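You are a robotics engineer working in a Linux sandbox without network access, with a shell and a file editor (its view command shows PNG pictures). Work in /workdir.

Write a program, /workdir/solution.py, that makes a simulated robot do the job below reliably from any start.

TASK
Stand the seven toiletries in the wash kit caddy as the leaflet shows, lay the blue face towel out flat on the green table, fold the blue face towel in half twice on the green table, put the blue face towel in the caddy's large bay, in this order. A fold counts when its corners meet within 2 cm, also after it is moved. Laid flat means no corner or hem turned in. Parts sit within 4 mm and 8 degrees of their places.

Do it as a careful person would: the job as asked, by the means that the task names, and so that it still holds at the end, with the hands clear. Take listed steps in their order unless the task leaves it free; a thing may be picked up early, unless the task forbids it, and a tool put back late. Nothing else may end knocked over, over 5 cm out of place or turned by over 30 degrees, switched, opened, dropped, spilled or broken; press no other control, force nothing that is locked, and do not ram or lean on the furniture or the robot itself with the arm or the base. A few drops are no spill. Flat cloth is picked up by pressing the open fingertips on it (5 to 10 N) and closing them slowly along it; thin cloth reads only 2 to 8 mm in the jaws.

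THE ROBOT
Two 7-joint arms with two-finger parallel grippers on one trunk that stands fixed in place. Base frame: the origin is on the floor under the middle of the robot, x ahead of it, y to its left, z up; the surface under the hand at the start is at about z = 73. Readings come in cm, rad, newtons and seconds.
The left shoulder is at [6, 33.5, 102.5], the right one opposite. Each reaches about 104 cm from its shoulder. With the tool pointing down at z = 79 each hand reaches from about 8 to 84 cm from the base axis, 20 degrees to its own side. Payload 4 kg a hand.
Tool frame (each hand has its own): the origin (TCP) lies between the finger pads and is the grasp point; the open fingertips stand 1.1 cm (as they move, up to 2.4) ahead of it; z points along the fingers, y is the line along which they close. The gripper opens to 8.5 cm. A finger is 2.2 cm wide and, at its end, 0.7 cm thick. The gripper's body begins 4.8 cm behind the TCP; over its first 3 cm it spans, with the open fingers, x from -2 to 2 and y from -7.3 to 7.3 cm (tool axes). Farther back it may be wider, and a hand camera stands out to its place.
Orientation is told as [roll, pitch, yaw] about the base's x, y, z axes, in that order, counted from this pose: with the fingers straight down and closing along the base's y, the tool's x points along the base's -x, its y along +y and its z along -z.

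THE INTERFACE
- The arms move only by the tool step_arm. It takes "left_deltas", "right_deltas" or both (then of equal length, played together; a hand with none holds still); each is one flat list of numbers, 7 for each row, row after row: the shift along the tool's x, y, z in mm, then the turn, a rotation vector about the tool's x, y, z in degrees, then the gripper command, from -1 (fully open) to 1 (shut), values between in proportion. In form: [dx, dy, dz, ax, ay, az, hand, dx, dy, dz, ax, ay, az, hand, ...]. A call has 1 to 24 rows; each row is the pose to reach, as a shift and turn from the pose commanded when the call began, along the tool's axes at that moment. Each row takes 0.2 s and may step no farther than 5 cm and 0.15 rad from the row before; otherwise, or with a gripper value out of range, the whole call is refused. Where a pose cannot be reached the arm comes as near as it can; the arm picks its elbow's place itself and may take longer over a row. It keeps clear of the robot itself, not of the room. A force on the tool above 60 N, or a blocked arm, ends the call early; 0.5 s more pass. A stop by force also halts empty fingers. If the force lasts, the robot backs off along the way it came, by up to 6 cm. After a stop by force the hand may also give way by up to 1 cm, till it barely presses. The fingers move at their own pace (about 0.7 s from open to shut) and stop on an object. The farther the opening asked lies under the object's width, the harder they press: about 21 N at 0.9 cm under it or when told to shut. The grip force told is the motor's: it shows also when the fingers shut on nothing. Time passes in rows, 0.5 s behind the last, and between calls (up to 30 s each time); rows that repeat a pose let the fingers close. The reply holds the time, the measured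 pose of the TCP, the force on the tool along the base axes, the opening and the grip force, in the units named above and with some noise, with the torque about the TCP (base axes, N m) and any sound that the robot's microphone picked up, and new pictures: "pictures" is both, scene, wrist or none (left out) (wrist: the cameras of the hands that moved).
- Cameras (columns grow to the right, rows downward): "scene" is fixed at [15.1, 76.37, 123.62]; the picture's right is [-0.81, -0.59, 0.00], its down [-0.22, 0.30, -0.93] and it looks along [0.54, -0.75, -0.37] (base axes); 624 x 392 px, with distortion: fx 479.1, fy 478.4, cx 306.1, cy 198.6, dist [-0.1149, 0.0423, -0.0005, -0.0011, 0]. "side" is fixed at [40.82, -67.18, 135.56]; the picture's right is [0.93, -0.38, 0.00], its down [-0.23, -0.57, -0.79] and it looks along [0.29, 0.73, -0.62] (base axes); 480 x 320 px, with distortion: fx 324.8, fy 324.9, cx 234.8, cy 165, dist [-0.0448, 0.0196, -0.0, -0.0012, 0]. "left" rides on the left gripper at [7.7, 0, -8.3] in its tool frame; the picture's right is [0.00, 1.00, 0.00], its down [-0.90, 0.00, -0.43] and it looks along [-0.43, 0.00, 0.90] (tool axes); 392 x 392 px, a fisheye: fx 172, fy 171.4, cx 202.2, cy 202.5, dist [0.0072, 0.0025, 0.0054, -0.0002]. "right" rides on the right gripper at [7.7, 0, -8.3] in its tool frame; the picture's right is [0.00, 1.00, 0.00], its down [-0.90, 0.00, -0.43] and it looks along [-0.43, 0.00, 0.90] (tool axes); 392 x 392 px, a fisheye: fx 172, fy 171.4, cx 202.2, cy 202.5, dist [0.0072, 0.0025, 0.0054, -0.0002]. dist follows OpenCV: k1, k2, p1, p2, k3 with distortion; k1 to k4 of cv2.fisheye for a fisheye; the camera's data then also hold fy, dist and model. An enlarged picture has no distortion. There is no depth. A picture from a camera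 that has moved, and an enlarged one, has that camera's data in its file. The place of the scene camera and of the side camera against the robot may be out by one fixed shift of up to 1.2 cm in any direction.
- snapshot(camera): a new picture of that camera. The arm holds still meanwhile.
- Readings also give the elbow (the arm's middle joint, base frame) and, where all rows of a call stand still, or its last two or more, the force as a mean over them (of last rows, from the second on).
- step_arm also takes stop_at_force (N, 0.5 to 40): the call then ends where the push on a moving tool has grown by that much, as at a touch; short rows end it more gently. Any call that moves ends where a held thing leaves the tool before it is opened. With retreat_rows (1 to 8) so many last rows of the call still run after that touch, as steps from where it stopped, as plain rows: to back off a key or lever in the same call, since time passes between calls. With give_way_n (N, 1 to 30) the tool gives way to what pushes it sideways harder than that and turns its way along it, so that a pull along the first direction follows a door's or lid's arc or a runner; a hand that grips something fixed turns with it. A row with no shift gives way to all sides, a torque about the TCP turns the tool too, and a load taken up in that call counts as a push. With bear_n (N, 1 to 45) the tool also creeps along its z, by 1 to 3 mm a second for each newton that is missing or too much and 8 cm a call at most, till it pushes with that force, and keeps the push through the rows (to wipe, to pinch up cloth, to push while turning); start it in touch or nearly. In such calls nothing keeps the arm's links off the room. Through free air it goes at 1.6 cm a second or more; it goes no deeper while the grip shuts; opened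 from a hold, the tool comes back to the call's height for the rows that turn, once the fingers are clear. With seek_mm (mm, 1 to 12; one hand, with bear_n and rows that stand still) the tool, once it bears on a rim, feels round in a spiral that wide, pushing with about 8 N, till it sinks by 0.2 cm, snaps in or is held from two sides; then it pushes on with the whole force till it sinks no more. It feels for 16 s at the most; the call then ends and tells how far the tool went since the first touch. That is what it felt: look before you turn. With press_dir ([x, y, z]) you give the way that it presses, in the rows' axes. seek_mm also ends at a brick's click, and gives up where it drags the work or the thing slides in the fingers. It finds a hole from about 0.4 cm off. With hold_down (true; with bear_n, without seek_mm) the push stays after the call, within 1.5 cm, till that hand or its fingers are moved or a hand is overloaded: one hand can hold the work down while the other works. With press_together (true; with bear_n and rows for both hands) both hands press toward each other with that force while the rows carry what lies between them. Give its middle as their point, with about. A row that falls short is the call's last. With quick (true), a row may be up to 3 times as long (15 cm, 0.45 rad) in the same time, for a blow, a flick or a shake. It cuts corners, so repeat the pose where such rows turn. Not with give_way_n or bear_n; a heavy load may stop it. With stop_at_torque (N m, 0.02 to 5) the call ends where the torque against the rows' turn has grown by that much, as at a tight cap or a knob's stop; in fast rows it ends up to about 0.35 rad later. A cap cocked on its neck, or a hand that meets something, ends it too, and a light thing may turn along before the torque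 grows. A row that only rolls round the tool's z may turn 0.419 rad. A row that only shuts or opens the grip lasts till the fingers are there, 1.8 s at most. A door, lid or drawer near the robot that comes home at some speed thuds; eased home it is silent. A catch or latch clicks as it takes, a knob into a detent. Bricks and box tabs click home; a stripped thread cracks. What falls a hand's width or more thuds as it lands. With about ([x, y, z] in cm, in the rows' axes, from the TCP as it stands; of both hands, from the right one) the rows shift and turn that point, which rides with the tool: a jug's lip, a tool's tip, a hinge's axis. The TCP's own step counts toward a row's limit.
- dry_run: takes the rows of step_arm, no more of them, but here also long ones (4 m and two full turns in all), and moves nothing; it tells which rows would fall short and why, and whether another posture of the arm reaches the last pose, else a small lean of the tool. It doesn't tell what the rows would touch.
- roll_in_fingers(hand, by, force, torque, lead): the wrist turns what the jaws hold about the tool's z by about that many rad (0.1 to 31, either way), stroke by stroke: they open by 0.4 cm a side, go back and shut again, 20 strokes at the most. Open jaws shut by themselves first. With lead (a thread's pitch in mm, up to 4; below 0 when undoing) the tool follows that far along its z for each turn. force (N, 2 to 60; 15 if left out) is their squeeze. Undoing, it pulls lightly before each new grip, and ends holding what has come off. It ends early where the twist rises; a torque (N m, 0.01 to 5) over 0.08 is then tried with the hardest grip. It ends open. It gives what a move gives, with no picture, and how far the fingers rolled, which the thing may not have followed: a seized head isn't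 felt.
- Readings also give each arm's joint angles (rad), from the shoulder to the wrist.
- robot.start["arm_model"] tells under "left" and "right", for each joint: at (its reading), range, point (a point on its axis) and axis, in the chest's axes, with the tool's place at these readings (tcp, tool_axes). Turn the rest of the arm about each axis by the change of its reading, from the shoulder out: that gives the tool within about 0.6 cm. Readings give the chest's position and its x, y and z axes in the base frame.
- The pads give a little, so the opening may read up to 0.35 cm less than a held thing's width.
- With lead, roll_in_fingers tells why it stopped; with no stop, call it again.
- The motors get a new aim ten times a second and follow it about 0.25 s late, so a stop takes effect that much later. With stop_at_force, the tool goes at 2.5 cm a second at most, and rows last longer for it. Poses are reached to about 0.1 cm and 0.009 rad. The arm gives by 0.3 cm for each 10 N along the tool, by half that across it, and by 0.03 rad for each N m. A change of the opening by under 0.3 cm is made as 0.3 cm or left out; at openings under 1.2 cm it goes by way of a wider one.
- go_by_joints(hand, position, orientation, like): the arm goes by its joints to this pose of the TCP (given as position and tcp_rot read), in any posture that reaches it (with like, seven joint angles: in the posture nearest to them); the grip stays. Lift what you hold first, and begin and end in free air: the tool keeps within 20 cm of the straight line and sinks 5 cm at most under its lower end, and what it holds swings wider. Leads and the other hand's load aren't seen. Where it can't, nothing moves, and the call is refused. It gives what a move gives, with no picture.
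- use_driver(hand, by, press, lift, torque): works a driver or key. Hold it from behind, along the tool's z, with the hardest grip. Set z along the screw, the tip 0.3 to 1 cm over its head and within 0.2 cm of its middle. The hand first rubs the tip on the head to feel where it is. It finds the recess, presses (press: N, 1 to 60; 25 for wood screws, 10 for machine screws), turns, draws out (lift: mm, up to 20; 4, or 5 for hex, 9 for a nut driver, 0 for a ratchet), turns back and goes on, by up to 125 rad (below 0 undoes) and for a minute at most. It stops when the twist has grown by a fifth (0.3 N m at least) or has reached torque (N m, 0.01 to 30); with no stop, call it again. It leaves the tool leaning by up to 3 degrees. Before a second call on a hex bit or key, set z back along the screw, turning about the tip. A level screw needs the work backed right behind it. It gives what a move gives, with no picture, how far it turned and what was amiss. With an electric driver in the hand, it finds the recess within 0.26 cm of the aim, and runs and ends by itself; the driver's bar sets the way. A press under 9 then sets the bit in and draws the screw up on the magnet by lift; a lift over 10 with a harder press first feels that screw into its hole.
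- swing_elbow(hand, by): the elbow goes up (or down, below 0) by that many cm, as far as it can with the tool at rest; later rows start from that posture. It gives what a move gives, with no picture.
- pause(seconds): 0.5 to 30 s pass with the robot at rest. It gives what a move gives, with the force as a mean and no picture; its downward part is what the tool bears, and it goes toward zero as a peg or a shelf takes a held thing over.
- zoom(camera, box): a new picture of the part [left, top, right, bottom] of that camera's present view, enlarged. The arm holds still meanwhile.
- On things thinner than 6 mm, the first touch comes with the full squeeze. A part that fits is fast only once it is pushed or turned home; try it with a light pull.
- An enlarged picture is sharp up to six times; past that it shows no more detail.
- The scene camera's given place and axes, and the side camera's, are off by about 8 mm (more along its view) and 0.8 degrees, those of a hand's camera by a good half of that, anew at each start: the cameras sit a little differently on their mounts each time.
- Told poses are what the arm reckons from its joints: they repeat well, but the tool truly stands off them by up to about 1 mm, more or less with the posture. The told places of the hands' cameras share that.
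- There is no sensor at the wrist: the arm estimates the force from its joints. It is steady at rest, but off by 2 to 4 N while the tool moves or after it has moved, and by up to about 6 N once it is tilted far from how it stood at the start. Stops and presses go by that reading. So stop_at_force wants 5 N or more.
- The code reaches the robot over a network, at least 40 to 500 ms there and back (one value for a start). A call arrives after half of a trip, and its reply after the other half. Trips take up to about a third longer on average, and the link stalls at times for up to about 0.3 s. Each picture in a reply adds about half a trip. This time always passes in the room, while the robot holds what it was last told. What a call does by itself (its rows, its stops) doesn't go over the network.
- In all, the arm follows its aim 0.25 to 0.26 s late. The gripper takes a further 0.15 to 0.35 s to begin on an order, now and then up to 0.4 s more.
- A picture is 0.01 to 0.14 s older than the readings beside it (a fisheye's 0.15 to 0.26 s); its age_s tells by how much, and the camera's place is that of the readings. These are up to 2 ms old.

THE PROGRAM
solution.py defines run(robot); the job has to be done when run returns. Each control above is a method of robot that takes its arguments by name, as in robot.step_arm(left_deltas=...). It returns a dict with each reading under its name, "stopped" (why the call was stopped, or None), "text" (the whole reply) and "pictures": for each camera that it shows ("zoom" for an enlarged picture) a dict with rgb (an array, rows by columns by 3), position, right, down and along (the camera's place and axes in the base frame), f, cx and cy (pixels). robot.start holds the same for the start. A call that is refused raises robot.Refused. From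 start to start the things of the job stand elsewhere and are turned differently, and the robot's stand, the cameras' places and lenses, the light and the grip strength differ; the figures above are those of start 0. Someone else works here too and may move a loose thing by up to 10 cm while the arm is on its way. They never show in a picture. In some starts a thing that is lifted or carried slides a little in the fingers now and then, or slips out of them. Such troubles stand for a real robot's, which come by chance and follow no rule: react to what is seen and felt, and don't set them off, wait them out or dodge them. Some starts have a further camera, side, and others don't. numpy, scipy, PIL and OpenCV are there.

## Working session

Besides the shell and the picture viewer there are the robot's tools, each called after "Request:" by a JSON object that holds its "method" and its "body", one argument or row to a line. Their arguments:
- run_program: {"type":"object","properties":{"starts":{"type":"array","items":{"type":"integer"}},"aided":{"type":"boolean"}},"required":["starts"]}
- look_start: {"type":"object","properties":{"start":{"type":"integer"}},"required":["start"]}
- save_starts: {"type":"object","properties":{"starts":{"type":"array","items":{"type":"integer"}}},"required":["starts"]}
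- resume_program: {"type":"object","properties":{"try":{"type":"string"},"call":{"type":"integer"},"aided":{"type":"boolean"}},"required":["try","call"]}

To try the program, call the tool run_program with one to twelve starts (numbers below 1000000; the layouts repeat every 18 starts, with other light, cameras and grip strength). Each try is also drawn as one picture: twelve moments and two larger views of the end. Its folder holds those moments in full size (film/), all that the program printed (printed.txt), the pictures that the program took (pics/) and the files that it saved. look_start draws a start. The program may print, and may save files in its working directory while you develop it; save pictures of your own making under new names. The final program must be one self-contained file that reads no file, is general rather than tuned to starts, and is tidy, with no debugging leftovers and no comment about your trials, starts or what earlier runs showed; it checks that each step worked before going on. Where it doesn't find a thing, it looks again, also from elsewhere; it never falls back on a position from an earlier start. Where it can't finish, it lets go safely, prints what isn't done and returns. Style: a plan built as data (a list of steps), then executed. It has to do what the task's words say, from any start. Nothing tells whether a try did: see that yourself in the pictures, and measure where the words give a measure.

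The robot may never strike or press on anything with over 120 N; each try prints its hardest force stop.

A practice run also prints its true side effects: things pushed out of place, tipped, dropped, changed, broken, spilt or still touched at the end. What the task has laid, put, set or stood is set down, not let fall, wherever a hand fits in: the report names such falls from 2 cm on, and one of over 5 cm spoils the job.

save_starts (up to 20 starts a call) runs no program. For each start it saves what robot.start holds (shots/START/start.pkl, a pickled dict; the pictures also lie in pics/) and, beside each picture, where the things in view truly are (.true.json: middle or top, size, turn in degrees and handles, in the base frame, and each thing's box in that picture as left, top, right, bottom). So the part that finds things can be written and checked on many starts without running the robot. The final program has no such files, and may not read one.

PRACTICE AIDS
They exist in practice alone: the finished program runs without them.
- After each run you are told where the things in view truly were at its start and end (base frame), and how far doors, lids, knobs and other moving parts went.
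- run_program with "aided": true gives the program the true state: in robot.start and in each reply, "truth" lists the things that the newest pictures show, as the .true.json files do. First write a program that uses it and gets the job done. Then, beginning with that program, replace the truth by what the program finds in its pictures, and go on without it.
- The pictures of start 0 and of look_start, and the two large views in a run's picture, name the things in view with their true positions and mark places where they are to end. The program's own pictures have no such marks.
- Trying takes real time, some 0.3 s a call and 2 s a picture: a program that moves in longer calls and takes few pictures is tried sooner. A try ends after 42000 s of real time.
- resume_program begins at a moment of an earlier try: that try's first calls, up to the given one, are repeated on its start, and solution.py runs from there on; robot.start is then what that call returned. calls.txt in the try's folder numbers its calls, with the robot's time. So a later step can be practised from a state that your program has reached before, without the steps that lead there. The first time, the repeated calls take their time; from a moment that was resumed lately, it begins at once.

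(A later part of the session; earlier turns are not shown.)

```bash
cd /workdir && sed -n 381,720p dev/p4_*.py
```

```text
        """Notes how far the thing has slid along the pads: by its print, or on a box's plain side by its edges."""
        if not self.in_sight(view):
            return
        if self.width < self.thing.size[0] - 0.3:
            slide = self.slide_of_edges(view)
        elif self.pattern is None:
            self.pattern = print_of(view, self.face @ self.arm.axes.T + self.arm.pose[:3])
            return
        else:
            slide = self.slide_of_print(view)
        self.foot, self.face = slid(self.foot[None], slide)[0], slid(self.face, slide)
        self.axes = turned([0.0, slide[2], 0.0]) @ self.axes
        self.carry_along()
        if slide.any(): log('SLID',self.foot)  #DBG

    def slide_of_edges(self, view):
        thing, drops = self.thing, np.arange(-0.3, 3.0, 0.03)
        outline = placed(thing.outline((view.place - thing.foot) @ thing.axes), thing.foot, thing.axes)
        scores = sharpness(view, outline, outline[:, 0] - drops[:, None, None] * UP)
        log('edges',drops[np.argmax(scores - 0.02 * drops)],round(scores.max(),2))  #DBG
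        return np.append(-drops[np.argmax(scores - 0.02 * drops)] * self.arm.axes[2, [0, 2]], 0.0)

    def slide_of_print(self, view):
        def seen(points):
            return print_of(view, points @ self.arm.axes.T + self.arm.pose[:3])

        best = np.array([0.0, 1.3, 0.0])
        for steps, counts, skip in (((0.12, 0.1, 0.03), (9, 20, 5), 4), ((0.04, 0.04, 0.008), (4, 4, 4), 2),
                                    ((0.015, 0.015, 0.003), (3, 3, 3), 2)):
            slides, pattern = best + lattice(steps, counts), unit(self.pattern[::skip])
            scores = seen(slid(self.face[::skip], slides)) @ pattern
            best = slides[np.argmax(scores - np.abs(slides) @ [0.08, 0.05, 0.8])]
        log('slide',best*[1,1,57.3],round(scores.max(),2),round(seen(self.face[::skip]) @ pattern,2))  #DBG
        return best * (scores.max() > max(0.5, seen(self.face[::skip]) @ pattern + 0.2))

    def pose_to(self, foot, axes, near_yaw):
        """The tool's pose that gives the thing this foot and these axes."""
        tool = axes @ self.axes.T
        return pose_of(foot - tool @ self.foot, tool, near_yaw)

    def pose_for(self, foot, yaw):
        """The tool's pose that stands the thing upright at a place, with the fingers closing as at this yaw."""
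        up = self.axes[:, 2]
        across = unit(np.array([0.0, 1.0, 0.0]) - up[1] * up)
        return self.pose_to(foot, turned([0.0, 0.0, yaw]) @ np.array([np.cross(across, up), across, up]) @ self.axes, yaw)

    def move(self, poses, step=2.0):
        stopped = self.job.body.follow({"right": poses}, step=step)
        drop_now(self)  #DBG
        self.carry_along()
        if stopped or self.job.body.miss("right", np.atleast_2d(poses)[-1]) > 1.0:
            raise Trouble(stopped or f"the {self.thing.name} could not be carried")

    def lower(self, z, step, force):
        """Lowers the thing to a height, or till it bears on something; returns the height that it came to."""
        self.job.body.follow({"right": raised(self.arm.pose, z - self.carry_along())}, step=step, stop_at_force=force)
        return self.carry_along()

    def carry(self, goal, least=RIM + 3.0):
        """Carries the thing, no higher than is needed, to above a pose of the tool."""
        def at_height(pose, z):
            return raised(pose, z - pose[2] - (hull @ axes_of(pose)[2]).min())

        low, others = self.carry_along(), self.job.others(self.thing)
        here, hull = self.arm.pose[:2], (self.thing.hull() - self.arm.pose[:3]) @ self.arm.axes
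        parts = gripper_parts(self.width) + [(hull[:, 0].min(), hull[:, 0].max(), self.width / 2, -hull[:, 2].max())]
        detours = sorted(((here + goal[:2]) / 2 + shift for shift in lattice((4.0, 4.0), (4, 4))),
                         key=lambda via: np.linalg.norm(via - here) + np.linalg.norm(via - goal[:2]))
        nearest = np.minimum(np.minimum(here, goal[:2]) - [0.1, 2.0], [max(goal[0] - 9.0, 35.0), np.inf])
        detours = [via for via in detours if (via > nearest).all() and via[0] < max(here[0], goal[0]) + 4]
        for z in np.maximum(least, TABLE + np.array([0.0, 8.6, 10.2, 12.0])):
            start, end = at_height(self.arm.pose, max(z, low)), at_height(goal, z)
            need = 0.8 * min(1.2, room_for([start, end], parts, others))
            for via in detours[:36]:
                middle = np.append(via, (start + end)[2:] / 2)
                way = [*np.linspace(start, middle, 16), *np.linspace(middle, end, 16)]
                if all(room_for([pose], parts, others) > need for pose in way):
                    log('carry',z,via)  #DBG
                    return self.move([start, middle, end])
        raise Trouble(f"there is no way for the {self.thing.name}")

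    def release(self):
        body, arm = self.job.body, self.arm
        body.grip(["right"], self.width + 0.7, rows=2)
        self.job.hold = None
        body.move({"right": arm.in_reach(raised(arm.pose, 6.5), level=True)}, step=1.5)

    def set_down(self):
        """Lowers the thing onto what is under it, and lets go."""
        self.lower(self.job.caddy.levels(self.thing.middle())[-1] - 0.1, 0.3, 9)
        self.release()

    def put_aside(self):
        """Sets the thing down in the large bay, or where it was taken, and lets go in any case."""
        caddy, pose = self.job.caddy, self.arm.pose
        with suppress(Trouble):
            self.carry(np.r_[caddy.at(SPARE_SPOT)[:2], pose[2:]] if caddy.known else self.taken_at, RIM + 4.5)
        try:
            self.set_down()
        except Trouble:
            self.release()


# ---------------------------------------------------------------- setting a fallen toiletry upright

SPARE_SPOT = (2.5, 0.0)
LOW_LEAN = 0.96


def grip_across(job, thing, shift=np.zeros(3)):
    """The grip from above on a fallen thing that has the most room: that room, and its pose."""
    arm, width, heights = job.right, thing.lying_width(), thing.hull()[:, 2]
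    yaw = angle_of(thing.axes[:, thing.level_side()]) - np.pi / 2
    bodies, grips = job.others(thing) + [job.caddy.hull()], []
    for offset, half_turns, lean in itertools.product(np.linspace(-0.3, 0.3, 7) * thing.height, (0, 1), (0, -0.4, 0.4)):
        spot = thing.middle() + shift + min(offset, thing.height / 2 - 2.4 * thing.round) * thing.axes[:, 2]
        tips = make_pose(spot, max(heights.min() + 0.3, spot[2] - 1.6, heights.max() - 5.5), yaw + np.pi * half_turns,
                         lean_toward(heading(yaw), lean))
        tips[3:5] = arm.in_reach(raised(tips, 2.4), level=True)[3:5]
        pose = arm.unwound(tips_at(raised(tips, 1.1 * np.linalg.norm(tips[3:5])), width), -np.pi / 2, slack=0.0)
        room = room_for([pose], gripper_parts(width + 0.6), bodies) if tips[2] < spot[2] - 0.6 else 0.0
        awkward = 0.04 * abs(offset) + 0.3 * abs(lean) + 0.01 * abs(arm.last_joint(pose)) + abs(arm.stretch(pose))
        grips.append((min(room, 0.6) - awkward + (room > 0.1), room, pose))
    return max(grips, key=lambda grip: grip[0])[1:]


def pushes_along(job, thing, way, distance):
    """Pushes with the shut fingers, low down or just over the caddy's rim: the merit, start and end of each."""
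    arm, hull, bodies = job.right, thing.hull(), job.others(thing) + [job.caddy.hull()]
    behind = thing.middle() + way * (((hull - thing.middle()) @ way).min() - 1.9)
    low, high = hull[:, 2].min(), hull[:, 2].max()
    for turn, z, lean in itertools.product(np.arange(12) * np.pi / 6, (low + 0.6, RIM + 0.12), (0.0, -0.25, 0.3)):
        tips = make_pose(behind, z, angle_of(way) + turn, lean_toward(way[:2], lean))
        tips = arm.unwound(tips, -np.pi / 2, slack=0.0)
        tips[3:5] = arm.in_reach(tips_at(shifted(tips, way * distance / 2)))[3:5]
        start = tips_at(raised(tips, 1.1 * np.linalg.norm(tips[3:5])))
        end = shifted(start, (distance + 0.9) * way)
        room = room_for(np.linspace(start, end, 4), gripper_parts(0.0), bodies)
        if room > 0.1 and low < tips_of(start)[2] - 0.3 * abs(lean) < high - 0.25:
            awkward = 0.1 * (z - low + abs(np.sin(2 * turn))) + 0.5 * abs(lean) + abs(arm.stretch(end))
            yield min(room, 0.5) - awkward, start, end


def push_clear(job, thing):
    """Pushes a fallen thing a little way, along or across itself, to where there is more room to take it."""
    body, along, options = job.body, unit(thing.axes[:, 2] * [1, 1, 0]), []
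    obstacles = np.vstack(job.others(thing) + [job.caddy.hull() - 0.9 * UP]) - thing.middle()
    for way, distance in itertools.product((np.cross(UP, along), np.cross(along, UP), along, -along), (2, 4, 7)):
        passed = (obstacles - np.outer(np.arange(0.5, distance + 0.6, 0.5), way)[:, None]) @ thing.axes
        if not (np.abs(passed) < thing.size / 2 - 0.3).all(-1).any():
            gain = (min(grip_across(job, thing, distance * way)[0], 0.8) - 0.04 * distance
                    + 0.1 * min(np.linalg.norm(passed[-1], axis=1).min(), 5.0))
            options += [(gain + merit, start, end) for merit, start, end in pushes_along(job, thing, way, distance)]
    if not options:
        raise Trouble(f"there is no room to take the {thing.name}")
    _, start, end = max(options, key=lambda option: option[0])
    log('push',start,end)  #DBG
    job.go("right", raised(start, 13.0), start[5], 0.0)
    body.move({"right": raised(start, 4.0)}, step=2.0, within=2.0)
    body.follow({"right": start}, step=0.5, stop_at_force=10)
    body.follow({"right": raised(end, job.right.pose[2] - start[2])}, step=0.5, stop_at_force=12)
    body.move({"right": job.right.in_reach(raised(job.right.pose, 11.0))}, step=1.5, within=2.0)
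    body.grip(["right"], 4.0)


def low_grips(job, thing, foot, axes):
    """A slanted grip near the top of a thing that lies in the bay, and the pose that then stands it there.

    Returns the room for both, and the two poses.
    """
    arm, along, width = job.right, axes[:, 2], thing.lying_width()
    grip = make_pose(foot + (thing.height - 2.0) * along, FLOOR + 2.7, angle_of(along), lean_toward(-along, LOW_LEAN))
    grip = arm.unwound(grip, -np.pi / 2, slack=0.0)
    stand = make_pose(grip[:3] - 2.0 * along, FLOOR + thing.height - 2.0,
                      grip[5] + np.pi * np.sign(arm.side * arm.last_joint(grip)), lean_toward(-along, np.pi / 2 - LOW_LEAN))
    room = room_for([grip, stand], gripper_parts(width + 1.2), job.others(thing) + [job.caddy.hull()])
    return room - abs(arm.stretch(grip)) - abs(arm.stretch(raised(stand, 4.0))), grip, stand


def lay_in_bay(job, hold):
    """Lays a held thing flat in the large bay, turned so that the slanted grip has room."""
    caddy, arm, thing, options = job.caddy, job.right, hold.thing, []
    along, yaw_now = thing.axes[:, 2], arm.pose[5]
    flat = turned(unit(np.cross(UP, along)) * np.clip(np.arcsin(along[2]), -0.8, 0.8)) @ thing.axes
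    for spot, yaw in itertools.product(lattice((2.0, 1.5), (2, 1)) + BAY_MIDDLE, (1.6, 1.85, 2.1, 2.35)):
        for turn in caddy.place[2] + np.array([yaw, -yaw]) - angle_of(along):
            axes = turned([0.0, 0.0, turn]) @ flat
            foot = caddy.at(spot, FLOOR + thing.size[1 - thing.level_side()] / 2) - axes[:, 2] * thing.height / 2
            goal = arm.unwound(hold.pose_to(foot, axes, yaw_now + turn), slack=0.0)
            room = min(low_grips(job, thing, foot, axes)[0],
                       room_for([goal], gripper_parts(hold.width + 1.0), job.others(thing) + [caddy.hull()]))
            stretch = abs(arm.stretch(raised(goal, 9.0))) + abs(arm.stretch(goal))
            options.append((min(room, 1.5) - stretch - 0.1 * abs(goal[5] - yaw_now), goal))
    log('lay',max(options, key=lambda option: option[0]))  #DBG
    hold.carry(max(options, key=lambda option: option[0])[1], RIM + 1.5)
    hold.set_down()


def stand_in_bay(job, hold):
    """Stands a held thing, which was only leaning, on its foot in the large bay."""
    arm, spot = job.right, job.caddy.at(SPARE_SPOT, FLOOR)
    goals = [arm.unwound(hold.pose_for(spot, yaw), slack=0.0) for yaw in np.arange(0, 2 * np.pi, 0.4)]
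    hold.carry(max(goals, key=lambda goal: min(room_for([goal], gripper_parts(hold.width + 1.0), job.others(hold.thing)), 1.5)
                   - abs(arm.stretch(raised(goal, 6.0))) - 0.1 * abs(goal[5] - arm.pose[5])), RIM + 1.5)
    hold.set_down()


def move_to_bay(job, thing):
    """Takes a fallen thing from above and sets it down in the large bay."""
    room, pose = grip_across(job, thing)
    log('across',room,pose)  #DBG
    if room < 0.1:
        return push_clear(job, thing)
    width = thing.lying_width()
    job.go("right", raised(pose, 12.0), pose[5], width + min(0.6 + room, 2.0))
    job.body.move({"right": raised(pose, 6.0)}, step=2.0)
    hold = take(job, thing, pose, width)
    (stand_in_bay if thing.axes[2, 2] > 0.72 else lay_in_bay)(job, hold)


def set_upright(job, thing):
    """One step toward standing a fallen thing up: out of a tight spot, into the bay, or onto its foot."""
    room, grip, stand = low_grips(job, thing, thing.foot, thing.axes)
    log('low',room,grip,stand)  #DBG
    if room < 0.3 or abs(thing.axes[2, 2]) > 0.01 or not job.caddy.in_bay(thing.hull(), 0.3).all():
        return move_to_bay(job, thing)
    width = thing.lying_width()
    job.go("right", make_pose(grip, TABLE + 22, grip[5]), grip[5], width + 1.4)
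    job.body.move({"right": [raised(grip, 15.0), raised(grip, 4.0)]}, step=2.0)
    hold = take(job, thing, grip, width)
    stand = raised(hold.pose_for(np.append(stand[:2], FLOOR), stand[5]), 3.5)
    hold.move([raised(grip, stand[2] - grip[2]), stand])
    hold.set_down()


# ---------------------------------------------------------------- standing the toiletries in the caddy

def plan_grip(job, thing):
    """The grip with the most room at both ends: its pose, the width held, and the yaw at the socket."""
    arm, caddy, others = job.right, job.caddy, job.others(thing)
    own_yaw = angle_of(thing.axes[:, 0])
    if thing.round:
        ways = [(yaw, thing.size[0], -1.5 * np.pi, 0.0) for yaw in np.arange(-np.pi, np.pi, 0.13)]
    else:
        ways = [(own_yaw + np.pi * k + turn, thing.size[side], end, 0.35 * side)
                for k in (0, 1) for side, turn, end in ((0, np.pi / 2, 0.0), (1, 0.0, -1.5 * np.pi))]
    grips = []
    for yaw, width, end_yaw, cost in ways:
        end_yaw += caddy.place[2]
        for depth in (2.7, 2.0) if thing.round else (2.7, 1.7, 0.7, -0.2):
            pose = arm.unwound(make_pose(thing.foot, thing.foot[2] + thing.height - depth, yaw), end_yaw, slack=0.0)
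            pose = arm.in_reach(pose, level=True)
            lean = turned([0, 0, end_yaw - pose[5]])[:2, :2] @ pose[3:5]
            end = make_pose(caddy.at(thing.socket), FLOOR + thing.height - depth, end_yaw, lean)
            room = min(room_for([pose], gripper_parts(width + 1.0), others + [caddy.hull() - 0.15 * UP]),
                       1.5 * room_for([end], gripper_parts(width + 0.7), others))
            in_sight = room_for([pose], [(2.0, 6.0, 0.5, -1.0)], others) > 0.5
            merit = (min(room, 0.9) + 0.1 * min(room, 2) + 0.1 * depth + 0.15 * in_sight - cost
                     - 0.07 * abs(pose[5] - end_yaw) - 2 * np.linalg.norm(lean))
            if room > 0.1 and arm.stretch(pose) == 0:
                grips.append((merit, pose, width, end_yaw))
    if not grips:
        raise Trouble(f"there is no room to take the {thing.name}")
    log('grip',thing.name,max(grips, key=lambda grip: grip[0]))  #DBG
    return max(grips, key=lambda grip: grip[0])[1:]


def pick(job, thing):
    """Grips a standing toiletry; returns the hold and the yaw for its socket."""
    body, arm = job.body, job.right
    pose, width, end_yaw = plan_grip(job, thing)
    if abs(pose[5] - arm.pose[5]) > 0.7:
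        job.go("right", body.camera_over("right", [*thing.foot[:2], body.camera("right").place[2]], pose[5]), pose[5])
        if not look_down_on(job, thing, thing.foot[:2], thing.foot[2]):
            raise Trouble(f"the {thing.name} has moved")
        pose, width, end_yaw = plan_grip(job, thing)
    hover = raised(pose, thing.foot[2] + thing.height + 3.2 - pose[2])
    body.move({"right": [arm.in_reach(raised(hover, 4.0)), arm.in_reach(hover)]}, width + 1.0)
    view = body.look("right", block(thing.foot + UP * (thing.height - 1), [3.2, 3.2, 2.0]))
    if not still_stands(thing, view, job.palettes["right"]):
        raise Trouble(f"the {thing.name} has moved")
    hold = take(job, thing, pose, width)
    hold.study()
    return hold, end_yaw


def insert(job, hold, yaw):
    """Brings the held thing over its socket, with two looks at both, and slides it in."""
    thing, caddy = hold.thing, job.caddy

    def over_socket(gap):
        return hold.pose_for(caddy.at(thing.socket, RIM + gap), yaw)

    hold.carry(over_socket(0.0))
    for gap in (3.0, 0.7):
        job.body.follow({"right": over_socket(gap)}, step=0.5, stop_at_force=12)
        if hold.carry_along() > RIM + gap + 0.6:
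            raise Trouble(f"the {thing.name} met something above its socket")
        settle(job, over_socket(gap), 0.1)
        view = hold.picture(block(caddy.at(thing.socket), [5.5, 5.5, 0]))
        hold.carry_along()
        hold.check(view)
        if not follow_caddy(job, view):
            caddy.known = False
            raise Trouble("the caddy has moved")
    settle(job, over_socket(0.3), 0.03)
    if hold.lower(RIM - 0.7, 0.15, 7) > RIM - 0.4:
        log('SEEK',thing.foot-caddy.at(thing.socket),job.right.force)  #DBG
        job.body.follow({"right": job.right.pose}, rows=4, bear_n=10, seek_mm=4)
    log('entered',hold.carry_along()-RIM,job.right.force)  #DBG
    if hold.lower(FLOOR - 1.5, 0.2, 9) > FLOOR + 0.9:
        caddy.known = False
        raise Trouble(f"the {thing.name} did not go into its socket")
    hold.release()


def in_socket(job, thing):
    return np.linalg.norm(thing.foot - job.caddy.at(thing.socket, FLOOR)) < 0.4 and not thing.has_fallen()


def stand_in_caddy(thing, job):
    if not job.caddy.known:
        refind_caddy(job)
    for _ in range(6):
        locate(job, thing)
        if not thing.has_fallen():
            return None if in_socket(job, thing) else insert(job, *pick(job, thing))
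        set_upright(job, thing)
    raise Trouble(f"the {thing.name} could not be set upright")


def is_stowed(thing, job):
    thing.stowed = look_down_on(job, thing, job.caddy.at(thing.socket)[:2], FLOOR) and in_socket(job, thing)
    log('stowed',thing.name,thing.stowed)  #DBG
    return thing.stowed
```

```bash
cd /workdir && cat dev/p5_*.py
```

```text
# ---------------------------------------------------------------- seeing the towel

TOWEL = 28.5
LAYER = 0.5


def largest(mask):
    """The largest patch of a mask, with its holes filled."""
    labels, count = ndimage.label(mask)
    if count == 0:
        return mask
    return ndimage.binary_fill_holes(labels == np.argmax(np.bincount(labels[mask])))


def blue_in(job, hand, view, chart, z):
    """Where on a chart a view shows the towel's blue, with its stripes bridged; and where it shows anything."""
    blue, seen = chart.paint(view, z, job.palettes[hand].match(view, "towel"))
    blue = (chart.blurred(blue, 0.1) > 0.5) & seen & ~view.hides(job.others(), chart.at(z))
    return largest(chart.grown(chart.grown(blue, 0.8), -0.8)), seen


def cloth_in(job, hand, view, chart, z):
    """The same with its white hem: all that lies next to the blue and is not green."""
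    blue, seen = blue_in(job, hand, view, chart, z)
    around = chart.grown(blue, 5.0) & ~chart.grown(blue, 1.5) & seen
    if not around.any():
        return blue, seen
    colours = chart.blurred(chart.paint(view, z)[0], 0.07)
    colours = colours * TABLE_GREEN / np.median(colours[around], 0)
    hem = (colours @ [0.35, -1.0, 0.65] > -0.028 * colours.sum(2)) & chart.grown(blue, 1.1)
    return largest(chart.grown(chart.grown(hem | blue, -0.15), 0.15)), seen


class Shape:
    """The towel's outline from above. Its corners: near left, near right, far right, far left."""

    def __init__(self, chart, mask):
        self.chart, self.mask, self.confirmed = chart, mask, False
        self.area = mask.sum() * chart.cell ** 2
        if self.area < 60:
            raise Trouble("the towel was not found")
        self.middle = chart.xy[mask].mean(0)
        cells = max(cv2.findContours(np.uint8(mask), cv2.RETR_EXTERNAL, cv2.CHAIN_APPROX_NONE)[0], key=len)[:, 0]
        points = ndimage.gaussian_filter1d(chart.xy[cells[:, 1], cells[:, 0]], 1.0, axis=0, mode="wrap")
        way = np.r_[0, np.cumsum(np.linalg.norm(np.diff(points, axis=0), axis=1))]
        self.points = np.column_stack([np.interp(np.arange(0, way[-1], 0.1), way, values) for values in points.T])
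        angle = wrapped(np.radians(cv2.minAreaRect(np.float32(self.points))[2]), np.pi / 2)
        outward = heading(angle + np.pi * np.array([0.75, -0.75, -0.25, 0.25])).T
        self.corners = self.points[(self.points @ outward.T).argmax(0)] + 0.15 * outward
        self.sides = np.linalg.norm(self.corners - np.roll(self.corners, -1, 0), axis=1)
        self.left = unit(self.corners[3] - self.corners[2])
        self.far = -left_of(self.left)

    def is_rectangle(self, depth, width, within):
        """Whether it is a full rectangle of about this size."""
        diagonals = np.linalg.norm(self.corners[:2] - self.corners[2:], axis=1)
        misses = np.r_[self.sides - [width, depth, width, depth], (diagonals - np.hypot(depth, width)) / 1.3]
        log('rectangle',misses,round(self.area/(depth*width),3))  #DBG
        return np.abs(misses).max() < within and abs(self.area - depth * width) < 0.7 * within * (depth + width)

    def outermost(self, index, points=None):
        """One corner, as far out as any layer reaches toward the two sides that meet there."""
        points = self.points if points is None else points
        ways = np.array([self.far, self.left]) * [[1 if index > 1 else -1], [1 if index in (0, 3) else -1]]
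        near = points[np.linalg.norm(points - self.corners[index], axis=1) < 3.2]
        return (near @ ways.T).max(0) @ ways if len(near) else self.corners[index]

    def tips(self):
        """The outline's pointed places, each with how much it looks like a corner of the cloth."""
        def bend(steps):
            back, on = (np.roll(self.points, k, 0) - self.points for k in (steps, -steps))
            return np.pi - np.abs(wrapped(np.arctan2(*on.T) - np.arctan2(*back.T)))

        convex = self.chart.value(self.chart.blurred(self.mask, 0.5), self.points) < 0.45
        pointed = np.minimum((bend(6) + bend(11)) / 2, 1.45) * convex + 0.05 * bend(8)
        found = (pointed == ndimage.maximum_filter1d(pointed, 21, mode="wrap")) & (pointed > 0.4)
        return list(zip(np.flatnonzero(found), pointed[found]))

    def hem_ends(self, table_top, far_hem_bonus):
        """The two tips that seem most to be the ends of one hem: for each hand, a tip and the way into it."""
        cloth, pairs = self.chart.xy[self.mask][::25], []
        for (first, first_merit), (second, second_merit) in itertools.combinations(self.tips(), 2):
            ends = sorted((first, second), key=lambda index: -self.points[index, 1])
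            left, right = self.points[ends]
            length, slant = np.linalg.norm(left - right), abs(angle_of(left - right) - np.pi / 2)
            way_round = 0.1 * abs(wrapped(second - first, len(self.points)))
            nearer = ((cloth - right) @ left_of(left - right) > 0).mean()
            cramped = np.maximum(2.6 - table_top.room_at(self.points[ends]), 0).sum()
            if 16 < length < TOWEL + 2 and slant < 1.1:
                pairs.append((1.5 * (first_merit + second_merit) + 0.15 * length - 3.5 * max(slant - 0.4, 0)
                              - 0.1 * max(way_round - TOWEL - 2, 0) - 3 * max(min(nearer, 1 - nearer), 0.25)
                              - 1.5 * cramped + far_hem_bonus * nearer, ends))
        log('pairs',[(round(m,2),self.points[e].ravel()) for m,e in sorted(pairs)[::-1][:3]])  #DBG
        if not pairs:
            raise Trouble("no two corners of the towel were found")
        return {hand: (self.points[index], unit(np.take(self.points, [index - 12, index + 12], 0, mode="wrap").mean(0)
                                                - self.points[index]))
                for hand, index in zip(HANDS, max(pairs)[1])}


def watch_from(job, hand, middle):
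    """A view of the towel from a hand's own side."""
    return job.view_from([middle[0] + 2, middle[1] + 17 * SIDE[hand], TABLE + 31], np.pi * SIDE[hand],
                         block([*middle, TABLE + 1], [18, 18, 1]), hand)


def see_towel(job, middle):
    """Measures the towel's outline as what both hands' cameras agree on."""
    before = job.towel
    for _ in range(2):
        chart = Chart(middle - 24, middle + 24, 0.08)
        views = {hand: watch_from(job, hand, middle) for hand in HANDS}
        masks, seen = zip(*(cloth_in(job, hand, view, chart, TABLE + 0.3) for hand, view in views.items()))
        job.towel = Shape(chart, largest(np.any(masks, 0) & np.all(np.array(masks) | ~np.array(seen), 0)))
        towel_log(job)  #DBG
        if np.abs(job.towel.points - middle).max() < 20.0:
            break
        middle = job.towel.middle
    job.towel.confirmed = before is not None and np.abs(job.towel.corners - before.corners).max() < 0.4


def corner_below(job, hand, index):
    """Measures a corner of the outline anew, from the hand that holds cloth near it."""
    corner = job.towel.outermost(index)
    chart = Chart(corner - 6, corner + 6, 0.06)
    view = job.body.look(hand, block([*corner, TABLE], [6, 6, 0]))
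    cloth, seen = cloth_in(job, hand, view, chart, TABLE + 0.4)
    found = job.towel.outermost(index, chart.xy[cloth & seen])
    corner_log(index, found, corner)  #DBG
    return found if np.linalg.norm(found - corner) < 2.7 else corner


class TableTop:
    """The free part of the green table, and the middle of the place with most room for the spread towel."""

    def __init__(self, chart, free):
        self.chart = chart
        self.room = chart.cell * (ndimage.distance_transform_edt(free) - ndimage.distance_transform_edt(~free))
        all_round = ndimage.minimum_filter(self.room, round(TOWEL / chart.cell) | 1, mode="nearest")
        corners = block(np.zeros(3), np.full(3, TOWEL / 2))[::2, :2]
        lacks = [*(weight * (3.0 - chart.value(all_round, chart.xy + shift))
                   for weight, shift in ((1.0, (0.0, 0.0)), (1.0, (-4.0, 0.0)), (2.0, (0.0, -3.8)))),
                 *((6.2 if corner[0] < 0 else 4.2) - self.room_at(chart.xy + corner) for corner in corners),
                 0.25 * (chart.xy[..., 0] - 58), 0.25 * (chart.xy[..., 1] - 13)]
        cost = (np.maximum(lacks, 0) ** 2).sum(0) + chart.xy @ [0.05, 0.1]
        self.work_place = next(chart.peaks(-cost, 1, 1.0))[0]

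    def room_at(self, xy):
        """How far places are from the nearest thing or edge."""
        return self.chart.value(self.room, xy)


def find_towel(job):
    """Finds the towel and, the first time, the free part of the table round it."""
    job.park("left")
    x, y = job.caddy.place[:2]
    for place in ((x - 8, y + 30), (x - 4, y + 42), (x - 14, y + 14)):
        chart = Chart((22, y + 4), (98, y + 68), 0.25)
        view = job.view_from([min(place[0], 54), place[1], TABLE + 42], -1.57, block([*place, TABLE], [42, 36, 0]))
        cloth, _ = cloth_in(job, "right", view, chart, TABLE)
        if cloth.sum() * chart.cell ** 2 > 100:
            green, seen = chart.paint(view, TABLE, job.palettes["right"].match(view, "table"))
            free = (chart.blurred(green, 0.5) > 0.3) & seen | chart.grown(cloth, 2.5)
            job.table_top = job.table_top or TableTop(chart, chart.grown(chart.grown(free, 0.6), -0.6))
            log('work place',job.table_top.work_place)  #DBG
            return see_towel(job, chart.xy[cloth].mean(0))
    raise Trouble("the towel was not found")


# ---------------------------------------------------------------- handling the towel

def towel_pose(job, hand, xy, z, yaw, lean=(0.0, 0.0)):
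    """The pose that puts the shut fingertips at a place, within reach."""
    arm = job.body.arms[hand]
    leaned = arm.in_reach(tips_at(make_pose(xy, z, yaw, lean)))
    return tips_at(make_pose(xy, z, yaw, leaned[3:5]))


class Pinch:
    """A grip on the towel's edge: one finger comes down on the table, the other on the cloth."""

    def __init__(self, job, hand, xy, inward, yaw, opening, thickness, lean):
        self.hand, self.xy, self.inward, self.opening, self.lean = hand, xy, inward, opening, lean
        tips = make_pose(xy, TABLE, yaw, lean_toward(inward, lean))
        tips[3:5] = job.body.arms[hand].in_reach(tips_at(raised(tips, 1.5), opening), level=True)[3:5]
        tilt = np.abs(axes_of(tips)[2])
        height = 1.1 * tilt[0] + max((opening / 2 + 0.7) * tilt[1], thickness - opening / 2 * tilt[1])
        self.pose = tips_at(raised(tips, height), opening)

    def still_there(self, job):
        """Whether the towel lies under the hovering hand as it was measured."""
        chart = Chart(self.xy - 5, self.xy + 5, 0.1)
        view = job.body.look(self.hand, block([*self.xy, TABLE], [5, 5, 0]))
        blue, seen = blue_in(job, self.hand, view, chart, TABLE + 0.4)
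        expected = job.towel.chart.value(job.towel.mask, chart.xy) > 0.5
        log('hover',self.hand,(blue == expected)[seen].mean(),seen.mean())  #DBG
        return (blue == expected)[seen].mean() > 0.7

    def rolling_shut(self, pose, thickness):
        """Rows that keep one fingertip still on the cloth while the other slides up to it on the table."""
        def half_way(opening, lean):
            return opening / 2 * np.append(self.inward * np.cos(lean), np.sin(lean))

        inner, rows = tips_of(pose, self.opening)[:3] + half_way(self.opening, self.lean), []
        for opening in np.arange(self.opening - 0.35, thickness + 1.19, -0.35):
            lean = np.arcsin(thickness / (opening + 0.7))
            tips = inner - half_way(opening, lean)
            leaned = make_pose(tips, tips[2], pose[5], self.pose[3:5] + lean_toward(self.inward, lean - self.lean))
            rows.append(np.append(tips_at(leaned, opening), opening))
        return rows + 2 * rows[-1:]


def press_on(job, pinches):
    """Presses the open fingertips down."""
    body, arms = job.body, job.body.arms
    for each in pinches:
        job.go(each.hand, raised(each.pose, 9.0), each.pose[5], each.opening)
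        each.pose[5] = arms[each.hand].unwound(each.pose)[5]
    if not job.towel.confirmed and not all(each.still_there(job) for each in pinches):
        raise Trouble("the towel has moved")
    body.move({each.hand: raised(each.pose, 3.0) for each in pinches}, step=2.0)
    body.follow({each.hand: raised(each.pose, 0.2) for each in pinches}, step=0.5, stop_at_force=12)
    if max(arms[each.hand].pose[2] - each.pose[2] for each in pinches) > 2.5:
        raise Trouble("something is in the way of the fingers")
    body.follow({each.hand: arms[each.hand].pose for each in pinches}, rows=3, bear_n=7)


def take_up(job, hands):
    """Eases the shut fingers off the table; tells where their tips are."""
    arms = job.body.arms
    job.body.follow({hand: raised(arms[hand].pose, 0.9) for hand in hands}, rows=2)
    log('GRIPS',[arms[hand].opening for hand in hands])  #DBG
    holds_cloth(job, hands)
    return {hand: tips_of(arms[hand].pose)[:2] for hand in hands}


def pinch(job, pinches, shift):
    """Closes the pressed fingertips slowly along the cloth, while the hands move in by `shift`."""
    press_on(job, pinches)
    job.body.follow({each.hand: shifted(job.body.arms[each.hand].pose, shift * each.inward) for each in pinches},
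                    0.0, rows=8, bear_n=7)
    return take_up(job, [each.hand for each in pinches])


def holds_cloth(job, hands):
    if min(job.body.arms[hand].opening for hand in hands) < 0.1:
        raise Trouble("the towel is not in the fingers")


def lead(job, legs, step=2.2):
    """Moves hands that hold the towel."""
    job.body.move(legs, step=step, within=1.5)
    holds_cloth(job, legs)


def let_go(job, outward, opening, sweep=0.0):
    """Opens each hand by its outer finger, strokes the pinched end flat with the inner one, and rises."""
    body, arms = job.body, job.body.arms
    body.follow({hand: shifted(arms[hand].pose, way * (opening - arms[hand].opening) / 2)
                 for hand, way in outward.items()}, opening, rows=3)
    if sweep:
        body.follow({hand: shifted(arms[hand].pose, way * sweep) for hand, way in outward.items()}, step=0.6)
    body.move({hand: arms[hand].in_reach(raised(arms[hand].pose, 7.0)) for hand in outward}, step=1.5, within=2.0)


def arc(job, hand, start, end, yaw):
    """Poses that take the fingertips over in an arch, from one place to just short of another."""
    shares = np.linspace(0, 1, 17)[1:-1]
    points = start + np.outer(shares, end - start) + np.outer(11.0 * np.sin(np.pi * shares) ** 0.9, UP)
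    return [towel_pose(job, hand, point, point[2], yaw) for point in points]


def lay_out(job):
    """Lifts the towel by the ends of one hem and draws it out over the table, that hem first."""
    towel = job.towel
    far_hem_bonus, pinches = 0.7 if towel.area < 0.8 * TOWEL ** 2 else -0.5 * job.last_way, []
    ends = towel.hem_ends(job.table_top, far_hem_bonus)
    true_ends({h: e[0] for h, e in ends.items()})  #DBG
    along = unit(ends["left"][0] - ends["right"][0])
    way = job.last_way = np.sign((towel.middle - ends["right"][0]) @ left_of(along))
    spread = way < 0
    for hand, (tip, into) in ends.items():
        turn, straight = -SIDE[hand] * way, angle_of(-SIDE[hand] * along)
        hem = heading(straight + np.clip(wrapped(angle_of(into) - turn * np.pi / 4 - straight), -0.45, 0.45))
        side, yaw = turn * left_of(hem), angle_of(-SIDE[hand] * hem) - np.pi / 2 + np.pi * SIDE[hand]
        deeper = 0.3 * (job.tries[lay_out] % 3)
        pinches.append(Pinch(job, hand, tip + 1.8 * hem + 1.2 * side, side, yaw + np.pi / 2 * SIDE[hand], 4.2, LAYER, 0.05)
                       if spread else Pinch(job, hand, tip + (1.6 + deeper) * (hem + side), hem, yaw, 5.0, LAYER, 0.1))
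    held = pinch(job, pinches, 1.7 if spread else 1.0)
    x, y = job.table_top.work_place

    def both(ahead, z, span):
        return {hand: towel_pose(job, hand, (x + way * ahead, y + SIDE[hand] * span / 2), TABLE + z,
                                 np.pi * SIDE[hand] * (1.5 if spread else 1.0),
                                 lean_toward(heading(0.0), 0.0 if spread else 0.15 * way)) for hand in HANDS}

    lead(job, {hand: raised(job.body.arms[hand].pose, 8.0) for hand in HANDS})
    lead(job, both(-13, 31, max(np.linalg.norm(held["left"] - held["right"]), 19.0)), step=1.6)
    taut = job.body.follow(both(-14.6, 31, TOWEL - (3.5 if spread else 5.5)), step=0.5, stop_at_force=14)
    job.body.rest(1.0)
    span = job.left.pose[1] - job.right.pose[1] - (0.6 if taut else 0.0)
    log('span',span,taut)  #DBG
    last = 10.0 if spread else 11.4
    legs = [both(ahead, z, span) for ahead, z in ((-14.6, 28), (-7.6, 21), (6.4, 7), (last - 1.5, 2), (last, 0.8))]
    lead(job, {hand: [poses[hand] for poses in legs] for hand in HANDS})
    if spread:
        let_go(job, dict.fromkeys(HANDS, way * heading(0.0)), 2.2, 2.0)
    else:
        for hand in sorted(HANDS, key=lambda hand: -job.body.arms[hand].opening):
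            let_go(job, {hand: heading(SIDE[hand] * np.pi / 2)}, 3.5, 3.0)
    see_towel(job, job.table_top.work_place)


def is_flat(job):
    """Whether the towel shows its full square, clear of the caddy; drawn out only once, it has to beyond doubt."""
    return (job.towel.is_rectangle(28.6, 28.9, 1.25 if job.tries[lay_out] else 0.75)
            and not job.caddy.covers(job.towel.points, 3.0).any())


def is_halved(job):
    return job.towel.is_rectangle(14.6, 29.0, 1.9)


def is_quartered(job):
    return job.towel.is_rectangle(14.7, 14.1, 2.2)


def fold_away(job):
    """Both hands lay the near corners on the far ones, a little to the right, where the second fold evens it out."""
    towel = job.towel
    along = unit(towel.corners[0] - towel.corners[1])
    inward = -left_of(along)
    yaws = {hand: angle_of(inward) + 1.5 * np.pi * SIDE[hand] for hand in HANDS}
    held = pinch(job, [Pinch(job, hand, corner + 1.2 * inward - 1.8 * SIDE[hand] * along, inward,
                             yaws[hand], 4.2, LAYER, 0.05) for hand, corner in zip(HANDS, towel.corners)], 1.7)
    span = np.linalg.norm(held["left"] - held["right"])

    def ends(far_left, far_right):
        left = unit(far_left - far_right)
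        middle = (far_left + far_right) / 2 + 2.8 * left_of(left) - 0.6 * left
        return {hand: np.append(middle + SIDE[hand] * span / 2 * left, TABLE + 1.3) for hand in HANDS}

    lead(job, {hand: arc(job, hand, np.append(held[hand], TABLE + 0.4), end - np.append(towel.far, 0), yaws[hand])
               for hand, end in ends(towel.corners[3], towel.corners[2]).items()}, step=4.5)
    lead(job, {hand: towel_pose(job, hand, end, end[2], yaws[hand])
               for hand, end in ends(corner_below(job, "left", 3), corner_below(job, "right", 2)).items()}, step=0.8)
    towel_log(job,'hang')  #DBG
    let_go(job, dict.fromkeys(HANDS, towel.far), 2.5, 2.0)
    see_towel(job, towel.middle + 5 * towel.far)


def fold_across(job):
    """The left hand lays the left end of the folded towel on its right end."""
    towel = job.towel
    yaw, back = angle_of(towel.far) + np.pi, 6.5
    down_left, down_right = (unit(towel.corners[near] - towel.corners[far]) for near, far in ((0, 3), (1, 2)))
    job.rise("right", TABLE + 20)
    job.go("right", shifted(job.right.pose, [-6.0, -20.0]))
    held = pinch(job, [Pinch(job, "left", towel.outermost(3) + back * down_left - 1.7 * towel.left, -towel.left,
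                             yaw, 4.6, 2.2 * LAYER, 0.17)], 1.6)["left"]
    offset = (back - 0.15) * down_right + 3.9 * towel.left
    lead(job, {"left": arc(job, "left", np.append(held, TABLE + 0.5),
                           np.append(towel.outermost(2) + offset + towel.left, TABLE + 2.5), yaw)}, step=4.5)
    lead(job, {"left": towel_pose(job, "left", corner_below(job, "left", 2) + offset, TABLE + 2.5, yaw)}, step=0.8)
    towel_log(job,'hang')  #DBG
    let_go(job, {"left": -towel.left}, 2.8, 3.5)
    see_towel(job, towel.middle - 7 * towel.left)


def put_in_bay(job):
    """The right hand takes all layers by their open edge and lays the towel in the large bay, its fold first."""
    towel, caddy, arm = job.towel, job.caddy, job.right
    if any(caddy.in_bay(hull).any() for hull in job.others()):
        raise Trouble("the large bay is not free")
    job.park("left")
    refind_caddy(job)
    towel.confirmed = False
    back, opening = 5.0, 6.0
    edge = towel.outermost(2) + back * unit(towel.corners[1] - towel.corners[2])
    grip = Pinch(job, "right", edge + (opening / 2 - 0.5) * towel.left, towel.left, angle_of(towel.far) - np.pi,
                 opening, 3.8 * LAYER, 1.5 / (opening + 0.7))
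    if room_for([grip.pose], gripper_parts(opening)[:1], [caddy.hull()]) < 0.2:
        raise Trouble("the towel lies too near the caddy")
    press_on(job, [grip])
    job.body.play({"right": grip.rolling_shut(arm.pose, 3 * LAYER)}, bear_n=7)
    job.body.follow({"right": shifted(arm.pose, 0.3 * towel.left)}, 0.0, rows=4)
    held = take_up(job, ["right"])["right"]
    if not 1.1 < arm.opening < 1.9:
        raise Trouble("the fingers do not hold just the towel's four layers")
    lead(job, {"right": [towel_pose(job, "right", held + aside * towel.left, TABLE + z, arm.pose[5],
                                    lean_toward(towel.left, lean))
                         for aside, z, lean in ((1, 5, 0.4), (3, 9, 0.3), (3, 15.5, 0.2))]}, step=1.8)
    towel_log(job,'hang')  #DBG
    ahead, left = BAY_MIDDLE[0] + 7.4 - back, left_of(heading(caddy.place[2]))
    end = (held - edge) @ towel.left - 7.0
    lead(job, {"right": [towel_pose(job, "right", caddy.at((ahead, aside)), FLOOR + z, caddy.place[2] - np.pi,
                                    lean_toward(left, lean))
                         for aside, z, lean in ((6.0, 15.1, 0.2), (6.0, 11, 0.2), (2.9, 8, 0.3),
                                                (end + 1.2, 4.8, 0.4), (end, 2.0, 0.4))]}, step=1.5)
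    towel_log(job,'hang')  #DBG
    job.body.move({"right": towel_pose(job, "right", caddy.at((ahead, end - 1.2)), FLOOR + 2.9, arm.pose[5])}, 4.0,
                  step=0.5, rows=5)
    towel_log(job,'hang')  #DBG
    let_go(job, {"right": -left}, 4.0, 2.5)


def lies_in_bay(job):
    """Whether the towel lies folded between the bay's walls."""
    middle = job.caddy.at(BAY_MIDDLE)
    chart = Chart(middle[:2] - 14, middle[:2] + 14, 0.08)
    view = job.view_from(middle + 27 * UP, -np.pi, block(middle, [12, 12, 0]))
    towel_log(job,'bay')  #DBG
    shape = Shape(chart, blue_in(job, "right", view, chart, FLOOR + 3 * LAYER)[0])
    return shape.is_rectangle(13.4, 14.0, 2.4) and job.caddy.in_bay(shape.points, 0.3).all()
```

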